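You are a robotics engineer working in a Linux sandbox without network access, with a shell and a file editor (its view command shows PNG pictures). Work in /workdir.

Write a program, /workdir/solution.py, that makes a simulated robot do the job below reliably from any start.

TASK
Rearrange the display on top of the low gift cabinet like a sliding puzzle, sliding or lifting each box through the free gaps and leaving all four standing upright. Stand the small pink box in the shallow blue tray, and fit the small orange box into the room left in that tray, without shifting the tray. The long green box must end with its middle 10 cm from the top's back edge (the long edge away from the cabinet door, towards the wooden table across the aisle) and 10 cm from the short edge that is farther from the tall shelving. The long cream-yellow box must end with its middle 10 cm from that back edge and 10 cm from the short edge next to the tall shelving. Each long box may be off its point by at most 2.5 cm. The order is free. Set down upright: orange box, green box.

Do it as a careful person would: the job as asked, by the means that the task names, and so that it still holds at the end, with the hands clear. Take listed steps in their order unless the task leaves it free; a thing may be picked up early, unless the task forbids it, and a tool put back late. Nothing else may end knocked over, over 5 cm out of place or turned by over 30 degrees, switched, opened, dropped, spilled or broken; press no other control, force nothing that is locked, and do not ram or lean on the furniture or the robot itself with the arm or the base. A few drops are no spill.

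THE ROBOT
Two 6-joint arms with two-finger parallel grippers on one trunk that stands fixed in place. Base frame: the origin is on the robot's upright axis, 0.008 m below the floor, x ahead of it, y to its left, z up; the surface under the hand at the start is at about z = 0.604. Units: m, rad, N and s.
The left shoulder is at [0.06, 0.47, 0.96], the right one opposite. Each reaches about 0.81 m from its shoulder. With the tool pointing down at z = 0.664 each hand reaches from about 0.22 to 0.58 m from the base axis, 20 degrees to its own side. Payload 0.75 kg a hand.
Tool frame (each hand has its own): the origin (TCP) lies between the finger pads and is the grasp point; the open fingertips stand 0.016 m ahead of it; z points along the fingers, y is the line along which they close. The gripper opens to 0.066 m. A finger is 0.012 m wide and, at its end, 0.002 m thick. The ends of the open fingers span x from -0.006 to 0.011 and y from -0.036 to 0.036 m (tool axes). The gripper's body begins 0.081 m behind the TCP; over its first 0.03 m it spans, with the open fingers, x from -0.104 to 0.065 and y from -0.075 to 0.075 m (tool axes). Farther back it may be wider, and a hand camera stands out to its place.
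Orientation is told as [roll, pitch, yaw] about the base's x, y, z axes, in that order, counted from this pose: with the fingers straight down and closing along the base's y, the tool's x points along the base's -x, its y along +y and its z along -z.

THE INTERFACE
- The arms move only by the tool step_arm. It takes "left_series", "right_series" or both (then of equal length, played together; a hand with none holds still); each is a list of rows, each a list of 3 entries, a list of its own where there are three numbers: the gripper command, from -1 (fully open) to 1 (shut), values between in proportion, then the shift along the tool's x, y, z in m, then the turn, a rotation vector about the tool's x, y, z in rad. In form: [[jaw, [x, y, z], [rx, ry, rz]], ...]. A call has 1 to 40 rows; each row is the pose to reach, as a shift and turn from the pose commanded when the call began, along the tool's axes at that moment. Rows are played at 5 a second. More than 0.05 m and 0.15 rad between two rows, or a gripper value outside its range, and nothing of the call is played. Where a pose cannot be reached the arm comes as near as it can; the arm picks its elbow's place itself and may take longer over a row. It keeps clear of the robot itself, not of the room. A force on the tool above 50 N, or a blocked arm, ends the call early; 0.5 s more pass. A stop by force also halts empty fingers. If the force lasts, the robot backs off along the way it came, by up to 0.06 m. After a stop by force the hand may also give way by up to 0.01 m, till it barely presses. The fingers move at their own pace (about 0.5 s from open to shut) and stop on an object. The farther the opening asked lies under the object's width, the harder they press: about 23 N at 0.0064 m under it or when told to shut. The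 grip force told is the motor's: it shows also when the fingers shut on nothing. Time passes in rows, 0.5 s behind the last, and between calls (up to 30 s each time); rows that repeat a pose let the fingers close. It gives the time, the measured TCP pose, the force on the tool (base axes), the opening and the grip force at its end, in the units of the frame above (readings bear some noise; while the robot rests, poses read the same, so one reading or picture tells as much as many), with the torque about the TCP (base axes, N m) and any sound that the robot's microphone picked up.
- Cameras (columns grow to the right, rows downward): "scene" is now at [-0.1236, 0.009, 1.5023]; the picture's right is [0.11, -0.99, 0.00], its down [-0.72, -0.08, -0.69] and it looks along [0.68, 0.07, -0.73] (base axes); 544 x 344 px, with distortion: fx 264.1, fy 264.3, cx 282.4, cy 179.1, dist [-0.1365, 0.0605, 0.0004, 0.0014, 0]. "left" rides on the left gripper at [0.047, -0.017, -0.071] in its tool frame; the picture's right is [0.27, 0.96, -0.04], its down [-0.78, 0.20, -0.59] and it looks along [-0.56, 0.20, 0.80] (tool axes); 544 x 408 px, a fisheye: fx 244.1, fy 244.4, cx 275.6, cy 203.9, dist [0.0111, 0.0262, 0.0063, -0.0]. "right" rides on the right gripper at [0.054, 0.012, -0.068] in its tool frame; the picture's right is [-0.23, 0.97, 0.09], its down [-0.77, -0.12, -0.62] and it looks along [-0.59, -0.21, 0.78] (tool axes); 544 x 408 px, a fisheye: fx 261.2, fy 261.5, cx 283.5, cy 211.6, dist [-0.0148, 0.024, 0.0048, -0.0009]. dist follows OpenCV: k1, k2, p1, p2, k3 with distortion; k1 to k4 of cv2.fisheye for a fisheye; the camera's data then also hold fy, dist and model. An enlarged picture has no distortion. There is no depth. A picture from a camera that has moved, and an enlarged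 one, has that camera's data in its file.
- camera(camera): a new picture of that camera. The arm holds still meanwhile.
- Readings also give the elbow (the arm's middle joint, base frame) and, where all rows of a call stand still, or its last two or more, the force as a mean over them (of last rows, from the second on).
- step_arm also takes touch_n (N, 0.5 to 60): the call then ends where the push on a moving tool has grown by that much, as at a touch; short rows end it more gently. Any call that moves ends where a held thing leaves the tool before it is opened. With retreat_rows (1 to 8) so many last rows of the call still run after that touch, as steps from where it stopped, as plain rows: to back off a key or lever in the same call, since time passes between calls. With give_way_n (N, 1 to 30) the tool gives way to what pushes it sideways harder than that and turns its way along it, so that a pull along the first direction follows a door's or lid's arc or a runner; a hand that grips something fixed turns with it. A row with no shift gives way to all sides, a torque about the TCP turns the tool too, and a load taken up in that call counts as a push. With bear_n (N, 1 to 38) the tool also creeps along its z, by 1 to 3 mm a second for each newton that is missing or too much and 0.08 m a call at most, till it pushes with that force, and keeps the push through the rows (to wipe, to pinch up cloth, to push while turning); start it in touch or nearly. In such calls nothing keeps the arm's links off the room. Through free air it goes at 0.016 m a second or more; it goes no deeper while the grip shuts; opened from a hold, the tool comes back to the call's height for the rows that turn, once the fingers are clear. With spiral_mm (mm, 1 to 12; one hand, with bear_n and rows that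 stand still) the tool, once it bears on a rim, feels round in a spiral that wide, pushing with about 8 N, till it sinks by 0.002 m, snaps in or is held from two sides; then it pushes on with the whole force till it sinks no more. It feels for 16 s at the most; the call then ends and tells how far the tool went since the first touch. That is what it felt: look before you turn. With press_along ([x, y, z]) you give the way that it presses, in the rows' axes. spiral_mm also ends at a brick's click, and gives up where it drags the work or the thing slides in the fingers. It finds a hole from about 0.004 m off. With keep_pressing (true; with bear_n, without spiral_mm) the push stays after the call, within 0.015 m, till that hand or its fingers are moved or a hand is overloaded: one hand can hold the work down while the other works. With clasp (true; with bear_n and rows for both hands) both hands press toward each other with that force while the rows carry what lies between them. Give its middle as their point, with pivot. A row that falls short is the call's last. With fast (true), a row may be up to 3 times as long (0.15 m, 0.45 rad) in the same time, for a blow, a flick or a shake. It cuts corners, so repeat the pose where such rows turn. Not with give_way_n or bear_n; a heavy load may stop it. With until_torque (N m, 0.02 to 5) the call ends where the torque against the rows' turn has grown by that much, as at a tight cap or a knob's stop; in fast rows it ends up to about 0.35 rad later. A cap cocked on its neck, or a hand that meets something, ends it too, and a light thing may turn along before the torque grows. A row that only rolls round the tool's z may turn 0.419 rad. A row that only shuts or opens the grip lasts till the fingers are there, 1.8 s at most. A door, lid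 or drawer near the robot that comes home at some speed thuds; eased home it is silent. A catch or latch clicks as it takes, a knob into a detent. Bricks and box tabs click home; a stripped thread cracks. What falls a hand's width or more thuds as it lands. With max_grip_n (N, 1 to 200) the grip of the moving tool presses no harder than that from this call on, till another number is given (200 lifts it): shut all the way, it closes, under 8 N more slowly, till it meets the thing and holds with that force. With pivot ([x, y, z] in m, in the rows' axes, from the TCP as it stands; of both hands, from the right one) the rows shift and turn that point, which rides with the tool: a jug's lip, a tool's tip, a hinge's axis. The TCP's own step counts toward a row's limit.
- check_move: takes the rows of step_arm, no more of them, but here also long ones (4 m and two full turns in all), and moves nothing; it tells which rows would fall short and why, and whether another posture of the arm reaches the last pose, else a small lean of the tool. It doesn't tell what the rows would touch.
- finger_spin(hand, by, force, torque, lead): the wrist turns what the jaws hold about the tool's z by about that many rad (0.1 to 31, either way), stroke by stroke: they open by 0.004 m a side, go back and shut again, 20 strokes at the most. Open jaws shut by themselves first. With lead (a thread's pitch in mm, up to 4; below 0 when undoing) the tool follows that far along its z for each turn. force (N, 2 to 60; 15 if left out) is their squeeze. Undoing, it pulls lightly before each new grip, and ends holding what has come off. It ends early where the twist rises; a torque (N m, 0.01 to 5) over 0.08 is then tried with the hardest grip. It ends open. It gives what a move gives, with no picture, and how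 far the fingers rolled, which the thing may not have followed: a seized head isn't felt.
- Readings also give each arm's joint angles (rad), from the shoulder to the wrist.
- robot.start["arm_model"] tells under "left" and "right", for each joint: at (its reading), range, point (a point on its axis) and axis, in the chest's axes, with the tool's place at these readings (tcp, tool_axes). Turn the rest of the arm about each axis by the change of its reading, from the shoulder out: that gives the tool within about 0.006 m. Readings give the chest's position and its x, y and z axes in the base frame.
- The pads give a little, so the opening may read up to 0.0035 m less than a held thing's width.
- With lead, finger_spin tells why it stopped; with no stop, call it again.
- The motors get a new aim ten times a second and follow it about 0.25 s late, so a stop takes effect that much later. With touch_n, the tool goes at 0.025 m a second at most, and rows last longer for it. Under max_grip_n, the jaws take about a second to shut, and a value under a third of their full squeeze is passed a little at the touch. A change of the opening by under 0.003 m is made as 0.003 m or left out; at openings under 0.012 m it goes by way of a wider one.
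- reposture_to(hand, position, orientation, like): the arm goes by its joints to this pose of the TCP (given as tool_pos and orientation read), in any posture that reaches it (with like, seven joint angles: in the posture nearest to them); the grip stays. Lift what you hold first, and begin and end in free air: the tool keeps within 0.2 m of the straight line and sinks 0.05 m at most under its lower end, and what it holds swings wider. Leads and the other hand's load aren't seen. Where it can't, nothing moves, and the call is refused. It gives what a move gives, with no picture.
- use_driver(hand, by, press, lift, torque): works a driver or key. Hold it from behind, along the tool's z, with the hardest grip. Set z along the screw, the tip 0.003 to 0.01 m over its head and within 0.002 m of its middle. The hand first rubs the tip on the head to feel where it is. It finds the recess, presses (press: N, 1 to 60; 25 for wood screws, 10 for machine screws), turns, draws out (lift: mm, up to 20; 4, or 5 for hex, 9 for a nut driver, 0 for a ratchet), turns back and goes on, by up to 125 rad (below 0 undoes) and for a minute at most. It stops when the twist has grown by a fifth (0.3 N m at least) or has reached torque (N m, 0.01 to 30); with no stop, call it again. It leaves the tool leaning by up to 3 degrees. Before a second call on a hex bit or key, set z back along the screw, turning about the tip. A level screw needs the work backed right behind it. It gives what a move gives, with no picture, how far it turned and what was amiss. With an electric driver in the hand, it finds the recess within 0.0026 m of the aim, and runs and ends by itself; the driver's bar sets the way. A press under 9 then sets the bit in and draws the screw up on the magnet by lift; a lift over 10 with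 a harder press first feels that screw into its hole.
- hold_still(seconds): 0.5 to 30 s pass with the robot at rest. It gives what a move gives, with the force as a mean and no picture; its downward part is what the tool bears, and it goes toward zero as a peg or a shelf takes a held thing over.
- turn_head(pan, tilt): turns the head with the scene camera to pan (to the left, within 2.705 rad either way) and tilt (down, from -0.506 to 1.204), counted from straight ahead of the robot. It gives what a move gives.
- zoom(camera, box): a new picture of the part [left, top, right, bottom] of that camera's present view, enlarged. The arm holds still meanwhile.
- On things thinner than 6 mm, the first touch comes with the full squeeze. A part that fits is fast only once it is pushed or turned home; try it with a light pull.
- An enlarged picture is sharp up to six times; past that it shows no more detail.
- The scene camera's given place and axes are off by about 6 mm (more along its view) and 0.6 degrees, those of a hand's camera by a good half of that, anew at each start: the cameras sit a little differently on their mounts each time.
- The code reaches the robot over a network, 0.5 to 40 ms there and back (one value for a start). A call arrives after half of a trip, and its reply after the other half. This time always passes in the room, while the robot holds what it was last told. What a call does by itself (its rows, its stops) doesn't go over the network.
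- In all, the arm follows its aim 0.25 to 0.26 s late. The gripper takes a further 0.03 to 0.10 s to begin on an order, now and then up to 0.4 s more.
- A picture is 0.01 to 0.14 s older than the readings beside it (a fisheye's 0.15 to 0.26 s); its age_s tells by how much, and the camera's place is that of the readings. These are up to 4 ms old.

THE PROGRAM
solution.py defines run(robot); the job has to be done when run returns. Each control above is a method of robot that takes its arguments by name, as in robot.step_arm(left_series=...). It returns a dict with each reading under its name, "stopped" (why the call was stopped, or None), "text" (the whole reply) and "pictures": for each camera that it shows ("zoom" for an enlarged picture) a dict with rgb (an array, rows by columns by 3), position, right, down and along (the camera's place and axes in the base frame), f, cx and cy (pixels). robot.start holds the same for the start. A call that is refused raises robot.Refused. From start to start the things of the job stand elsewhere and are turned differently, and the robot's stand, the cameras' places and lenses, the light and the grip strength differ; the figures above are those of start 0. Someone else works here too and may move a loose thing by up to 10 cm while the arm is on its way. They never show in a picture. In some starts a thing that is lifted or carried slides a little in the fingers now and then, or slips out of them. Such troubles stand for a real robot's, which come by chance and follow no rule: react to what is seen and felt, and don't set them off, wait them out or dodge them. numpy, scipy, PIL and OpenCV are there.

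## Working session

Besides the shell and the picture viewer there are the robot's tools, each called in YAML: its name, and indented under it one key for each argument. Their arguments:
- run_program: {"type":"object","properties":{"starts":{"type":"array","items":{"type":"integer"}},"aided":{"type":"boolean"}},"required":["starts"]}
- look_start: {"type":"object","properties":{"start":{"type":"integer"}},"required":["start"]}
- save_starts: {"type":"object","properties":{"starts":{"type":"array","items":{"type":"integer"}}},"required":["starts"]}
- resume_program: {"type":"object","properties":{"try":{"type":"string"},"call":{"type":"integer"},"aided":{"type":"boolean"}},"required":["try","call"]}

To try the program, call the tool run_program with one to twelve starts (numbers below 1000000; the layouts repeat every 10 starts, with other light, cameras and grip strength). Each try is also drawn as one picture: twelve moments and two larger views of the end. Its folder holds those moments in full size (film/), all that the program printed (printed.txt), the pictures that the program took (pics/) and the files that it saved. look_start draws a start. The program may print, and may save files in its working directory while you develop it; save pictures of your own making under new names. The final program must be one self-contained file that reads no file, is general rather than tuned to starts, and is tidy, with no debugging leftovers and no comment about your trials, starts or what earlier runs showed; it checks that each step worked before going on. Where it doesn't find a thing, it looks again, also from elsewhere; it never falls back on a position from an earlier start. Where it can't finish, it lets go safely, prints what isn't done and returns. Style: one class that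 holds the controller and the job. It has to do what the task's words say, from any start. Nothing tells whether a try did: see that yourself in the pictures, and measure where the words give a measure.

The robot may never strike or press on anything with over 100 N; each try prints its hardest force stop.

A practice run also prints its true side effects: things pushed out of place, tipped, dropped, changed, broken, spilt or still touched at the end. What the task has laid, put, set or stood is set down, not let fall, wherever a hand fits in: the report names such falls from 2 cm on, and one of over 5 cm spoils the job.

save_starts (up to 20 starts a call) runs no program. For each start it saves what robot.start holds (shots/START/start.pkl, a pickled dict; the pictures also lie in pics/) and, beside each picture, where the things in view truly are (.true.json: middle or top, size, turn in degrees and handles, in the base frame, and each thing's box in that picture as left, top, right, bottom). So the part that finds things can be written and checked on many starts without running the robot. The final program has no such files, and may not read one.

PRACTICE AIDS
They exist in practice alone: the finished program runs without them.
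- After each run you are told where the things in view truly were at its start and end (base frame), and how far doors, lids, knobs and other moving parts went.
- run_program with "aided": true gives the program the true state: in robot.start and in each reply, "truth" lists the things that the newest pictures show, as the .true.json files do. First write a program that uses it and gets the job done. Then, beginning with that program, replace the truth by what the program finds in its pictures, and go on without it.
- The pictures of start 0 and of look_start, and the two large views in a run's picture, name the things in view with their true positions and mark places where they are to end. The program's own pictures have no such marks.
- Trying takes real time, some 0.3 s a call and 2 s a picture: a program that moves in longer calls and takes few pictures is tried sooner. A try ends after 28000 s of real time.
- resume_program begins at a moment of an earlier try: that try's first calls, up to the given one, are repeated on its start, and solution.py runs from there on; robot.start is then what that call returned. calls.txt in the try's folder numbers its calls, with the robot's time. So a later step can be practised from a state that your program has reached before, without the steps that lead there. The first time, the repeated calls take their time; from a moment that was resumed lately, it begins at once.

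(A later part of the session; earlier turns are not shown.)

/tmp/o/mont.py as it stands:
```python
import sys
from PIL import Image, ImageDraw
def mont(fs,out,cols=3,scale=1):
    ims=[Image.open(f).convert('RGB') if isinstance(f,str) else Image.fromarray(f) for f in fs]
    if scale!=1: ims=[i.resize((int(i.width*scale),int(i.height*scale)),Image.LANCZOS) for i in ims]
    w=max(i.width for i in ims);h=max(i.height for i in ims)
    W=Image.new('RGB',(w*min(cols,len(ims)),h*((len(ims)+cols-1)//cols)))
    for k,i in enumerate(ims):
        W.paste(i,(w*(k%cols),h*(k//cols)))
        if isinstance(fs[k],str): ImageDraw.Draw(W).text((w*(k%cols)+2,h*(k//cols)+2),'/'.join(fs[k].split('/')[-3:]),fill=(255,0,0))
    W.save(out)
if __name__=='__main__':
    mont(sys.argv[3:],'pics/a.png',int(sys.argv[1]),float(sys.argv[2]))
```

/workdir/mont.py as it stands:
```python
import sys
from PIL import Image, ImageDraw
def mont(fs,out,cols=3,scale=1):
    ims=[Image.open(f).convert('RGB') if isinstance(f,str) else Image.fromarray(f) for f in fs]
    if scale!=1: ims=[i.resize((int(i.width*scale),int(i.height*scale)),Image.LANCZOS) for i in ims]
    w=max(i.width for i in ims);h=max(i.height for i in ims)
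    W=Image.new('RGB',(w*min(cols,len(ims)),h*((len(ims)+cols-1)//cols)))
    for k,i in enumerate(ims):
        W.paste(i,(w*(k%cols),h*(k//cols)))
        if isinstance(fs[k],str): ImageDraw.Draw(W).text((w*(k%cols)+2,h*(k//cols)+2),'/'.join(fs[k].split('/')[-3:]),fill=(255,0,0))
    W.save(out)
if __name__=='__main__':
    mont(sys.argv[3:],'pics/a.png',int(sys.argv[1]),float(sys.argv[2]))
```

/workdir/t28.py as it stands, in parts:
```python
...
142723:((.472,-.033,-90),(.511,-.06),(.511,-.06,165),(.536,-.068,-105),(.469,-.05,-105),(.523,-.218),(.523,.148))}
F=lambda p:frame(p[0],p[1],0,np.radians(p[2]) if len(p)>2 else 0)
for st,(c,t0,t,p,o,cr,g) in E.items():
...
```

```bash
cd /workdir && python3 - <<'E'
s=open('t28.py').read(); a,b=s.index('E={'),s.index('F=lambda')
open('t36.py','w').write(s[:a]+'''E={301130:((.43,.094,-89),(.464,.086),(.464,.086,-179),(.422,.085,-89),(.496,.086,-89),(.489,-.093),(.482,.282)),
312241:((.433,.094,-92),(.51,.101),(.51,.101,94),(.507,.142,4),(.496,.073,-86),(.476,-.087),(.487,.272)),
323352:((.427,.129,-86),(.5,.107),(.5,.107,76),(.509,.149,-14),(.492,.07,-14),(.493,-.054),(.468,.322)),
334463:((.472,-.033,-90),(.511,-.061),(.511,-.06,165),(.535,-.067,-105),(.467,-.048,-105),(.522,-.218),(.522,.149)),
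345574:((.514,.454,86),(.497,.45),(.496,.45,78),(.486,.405,168),(.506,.495,-13),(.466,.668),(.435,.25)),
356685:((.422,.067,-86),(.508,.089),(.508,.089,-165),(.464,.078,105),(.538,.098,-75),(.488,-.111),(.458,.254)),
367796:((.478,-.356,51),(.43,-.337),(.43,-.337,-123),(.405,-.376,-33),(.455,-.296,-33),(.562,-.142),(.286,-.483)),
378807:((.472,.12,-87),(.57,.153),(.57,.153,-79),(.578,.115,-169),(.56,.195,11),(.535,-.067),(.517,.313)),
389918:((.464,-.088,-89),(.498,-.095),(.498,-.095,173),(.458,-.09,-97),(.533,-.1,-96),(.52,-.27),(.51,.097)),
391029:((.427,.095,-85),(.471,.126),(.47,.126,4),(.506,.127,-86),(.431,.123,94),(.489,-.081),(.461,.278)),
402137:((.472,.12,-87),(.57,.153),(.571,.153,-79),(.576,.121,-169),(.564,.194,11),(.535,-.068),(.518,.312)),
413246:((.478,-.356,51),(.43,-.337),(.429,-.337,-123),(.405,-.376,-33),(.454,-.297,-33),(.563,-.141),(.285,-.482)),
131617:((.472,.12,-87),(.57,.153),(.571,.153,-79),(.576,.119,-169),(.563,.193,11),(.537,-.076),(.519,.313)),
9188:((.464,-.088,-89),(.498,-.095),(.499,-.095,173),(.528,-.099,-97),(.457,-.091,-97),(.518,-.269),(.508,.096)),
12:((.427,.129,-86),(.5,.107),(.5,.107,76),(.511,.147,-14),(.49,.06,-13),(.494,-.053),(.473,.319)),
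36:((.478,-.356,51),(.43,-.337),(.43,-.337,-123),(.403,-.376,-33),(.455,-.297,-33),(.563,-.142),(.287,-.483))}
'''+s[b:])
E
python3 t36.py; cmp solution.py old/solution_041.py && echo final-in-place; grep -n -B5 -A2 reposture runs/042_start389918/calls.txt | tail -8 | tr '\n' ';'
python3 - <<'E'
from mont import mont
import numpy as np,glob
from PIL import Image
r='runs/042_start389918/'; C=[l.split()[-1] for l in open(r+'calls.txt')]; i=max(k for k,c in enumerate(C) if c=='reposture_to'); z=C[:i].count('zoom')
P=sorted(glob.glob(r+'pics/*.png')); Z=[k for k,p in enumerate(P) if 'zoom' in p][z-2:z+1]; Z.append(max(k for k,p in enumerate(P[:-1]) if 'zoom' in p))
L=lambda p:np.array(Image.open(p).convert('RGB'))
mont([L(P[k]) for k in Z[:3]]+[L(P[-1])]+[L(P[k+1]) for k in Z],'pics/a.png',4,.85)
mont([L(sorted(glob.glob(d+'/pics/*zoom.png'))[-1]) for d in sorted(glob.glob('runs/042*'))],'pics/b.png',4,.8)
E
```

```text
301130 cream back 98 end 101 off 2 | green back 99 end 102 off 2 | inside rim [12. 11.] | tray moved 0.0
312241 cream back 101 end 102 off 2 | green back 102 end 101 off 3 | inside rim [12. 13.] | tray moved 0.0
323352 cream back 101 end 102 off 2 | green back 100 end 100 off 0 | inside rim [11. 11.] | tray moved 0.0
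334463 cream back 99 end 95 off 5 | green back 99 end 98 off 2 | inside rim [11. 11.] | tray moved 1.0
345574 cream back 103 end 100 off 3 | green back 101 end 101 off 1 | inside rim [12. 12.] | tray moved 1.0
356685 cream back 98 end 102 off 3 | green back 102 end 100 off 2 | inside rim [11. 11.] | tray moved 0.0
367796 cream back 101 end 101 off 1 | green back 101 end 100 off 1 | inside rim [13. 12.] | tray moved 0.0
378807 cream back 103 end 102 off 4 | green back 101 end 102 off 2 | inside rim [12. 10.] | tray moved 0.0
389918 cream back 99 end 101 off 2 | green back 102 end 100 off 2 | inside rim [12. 11.] | tray moved 0.0
391029 cream back 103 end 99 off 3 | green back 100 end 101 off 1 | inside rim [10. 11.] | tray moved 1.0
402137 cream back 103 end 101 off 3 | green back 100 end 103 off 3 | inside rim [11. 11.] | tray moved 1.0
413246 cream back 101 end 99 off 2 | green back 100 end 100 off 0 | inside rim [12. 13.] | tray moved 1.0
131617 cream back 101 end 93 off 7 | green back 99 end 102 off 2 | inside rim [11. 12.] | tray moved 1.0
9188 cream back 101 end 102 off 2 | green back 104 end 101 off 4 | inside rim [11. 11.] | tray moved 1.0
12 cream back 100 end 103 off 3 | green back 95 end 103 off 6 | inside rim [11. 10.] | tray moved 0.0
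36 cream back 102 end 100 off 2 | green back 102 end 101 off 2 | inside rim [12. 13.] | tray moved 0.0
final-in-place
124-124 243.1 s zoom;125-125 243.1 s camera;126-126 247.5 s step_arm;127-127 248.6 s step_arm;128-128 251.2 s step_arm;129:129 251.9 s reposture_to;130-130 251.9 s zoom;131-131 252.0 s camera;
```

View /workdir/pics/a.png

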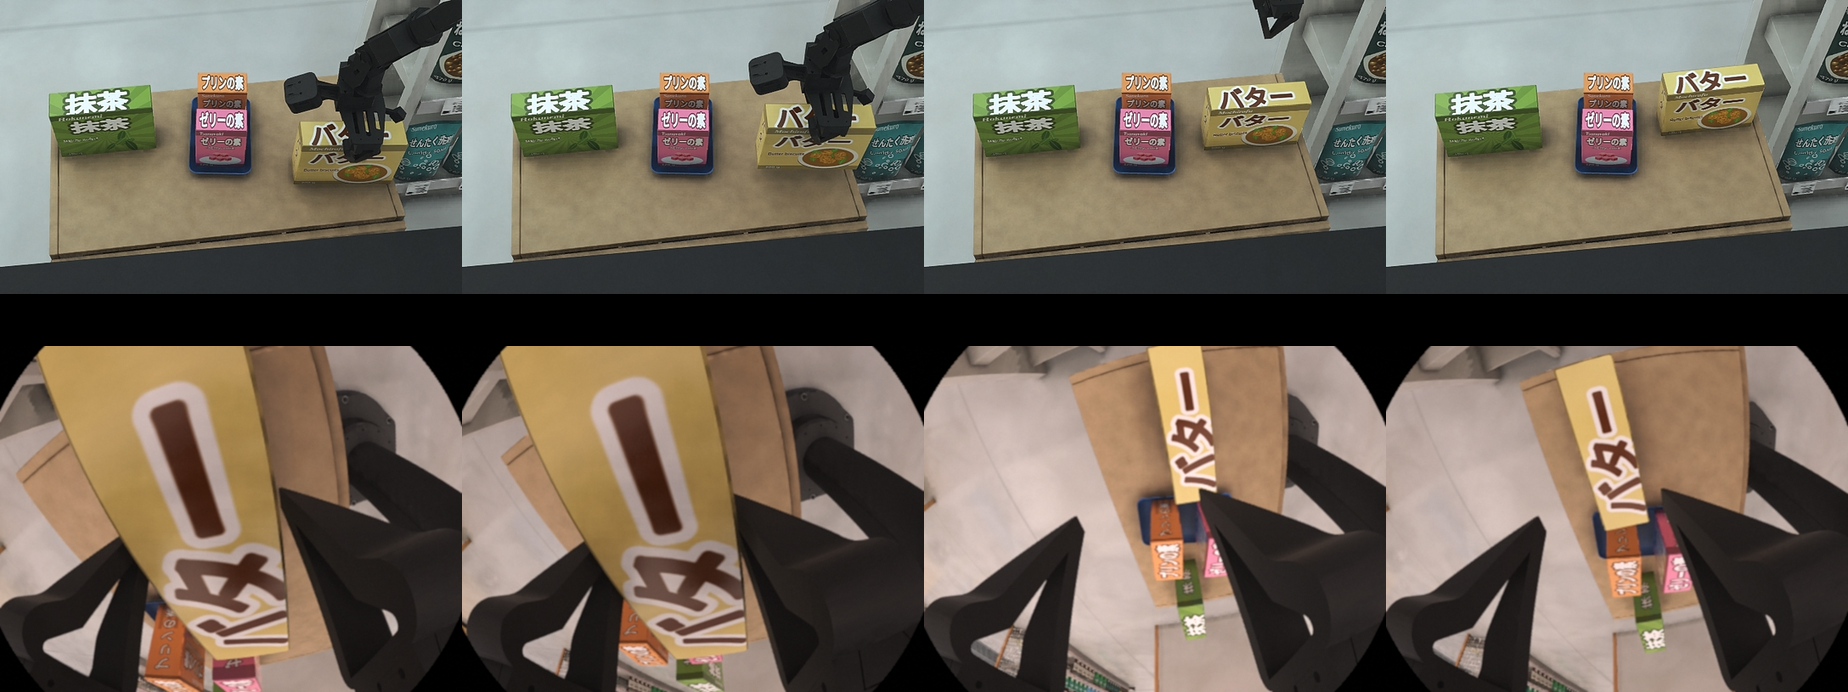

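View /workdir/pics/b.png

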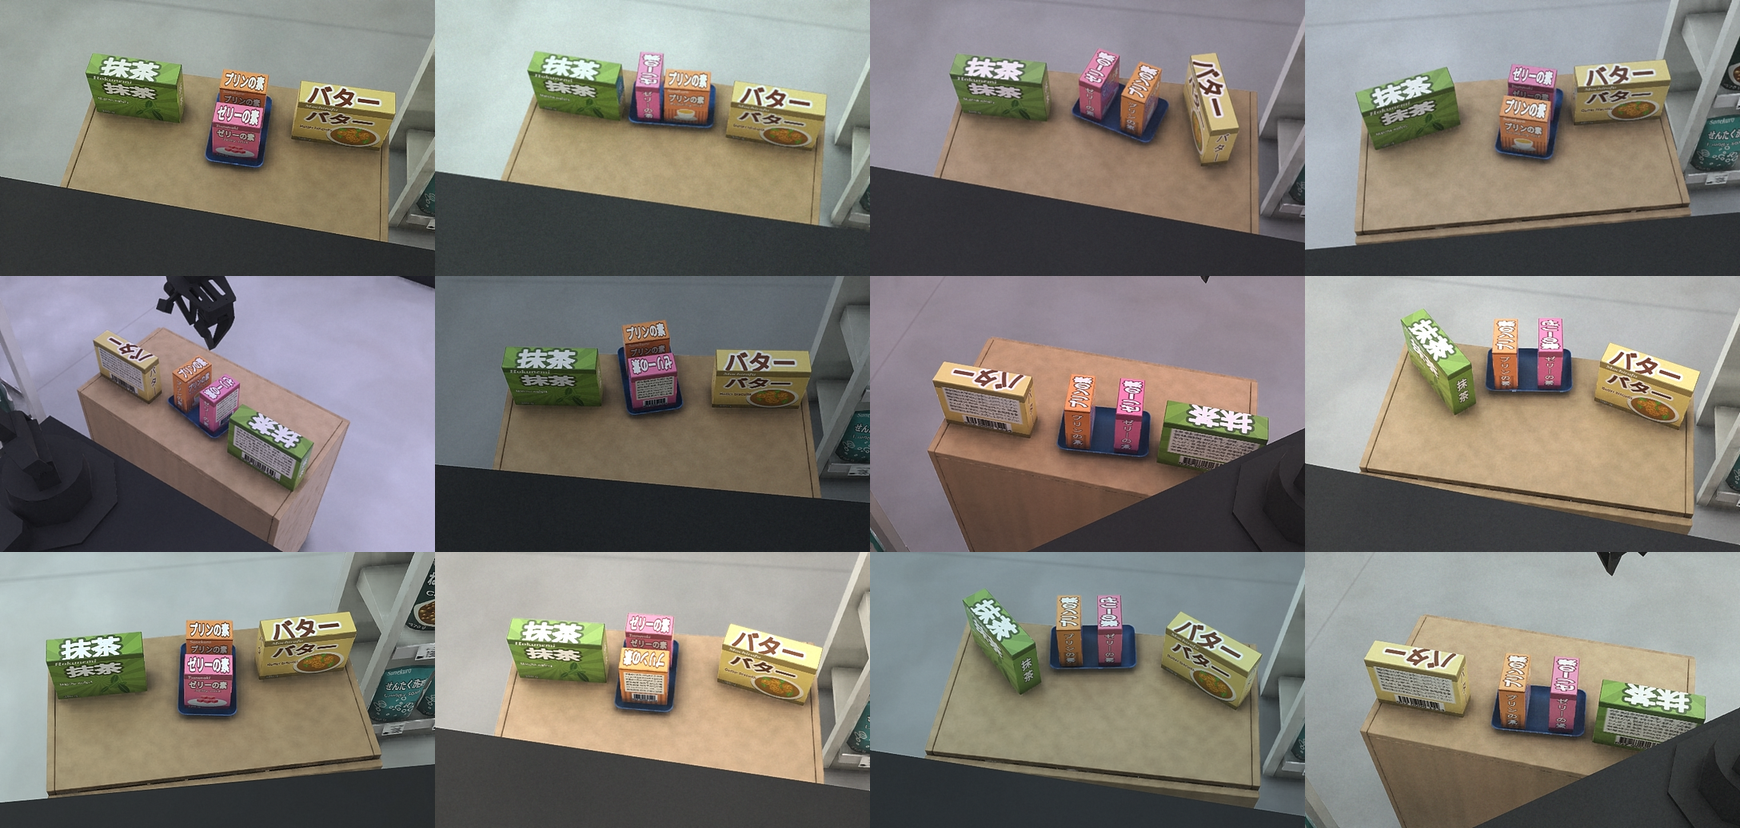

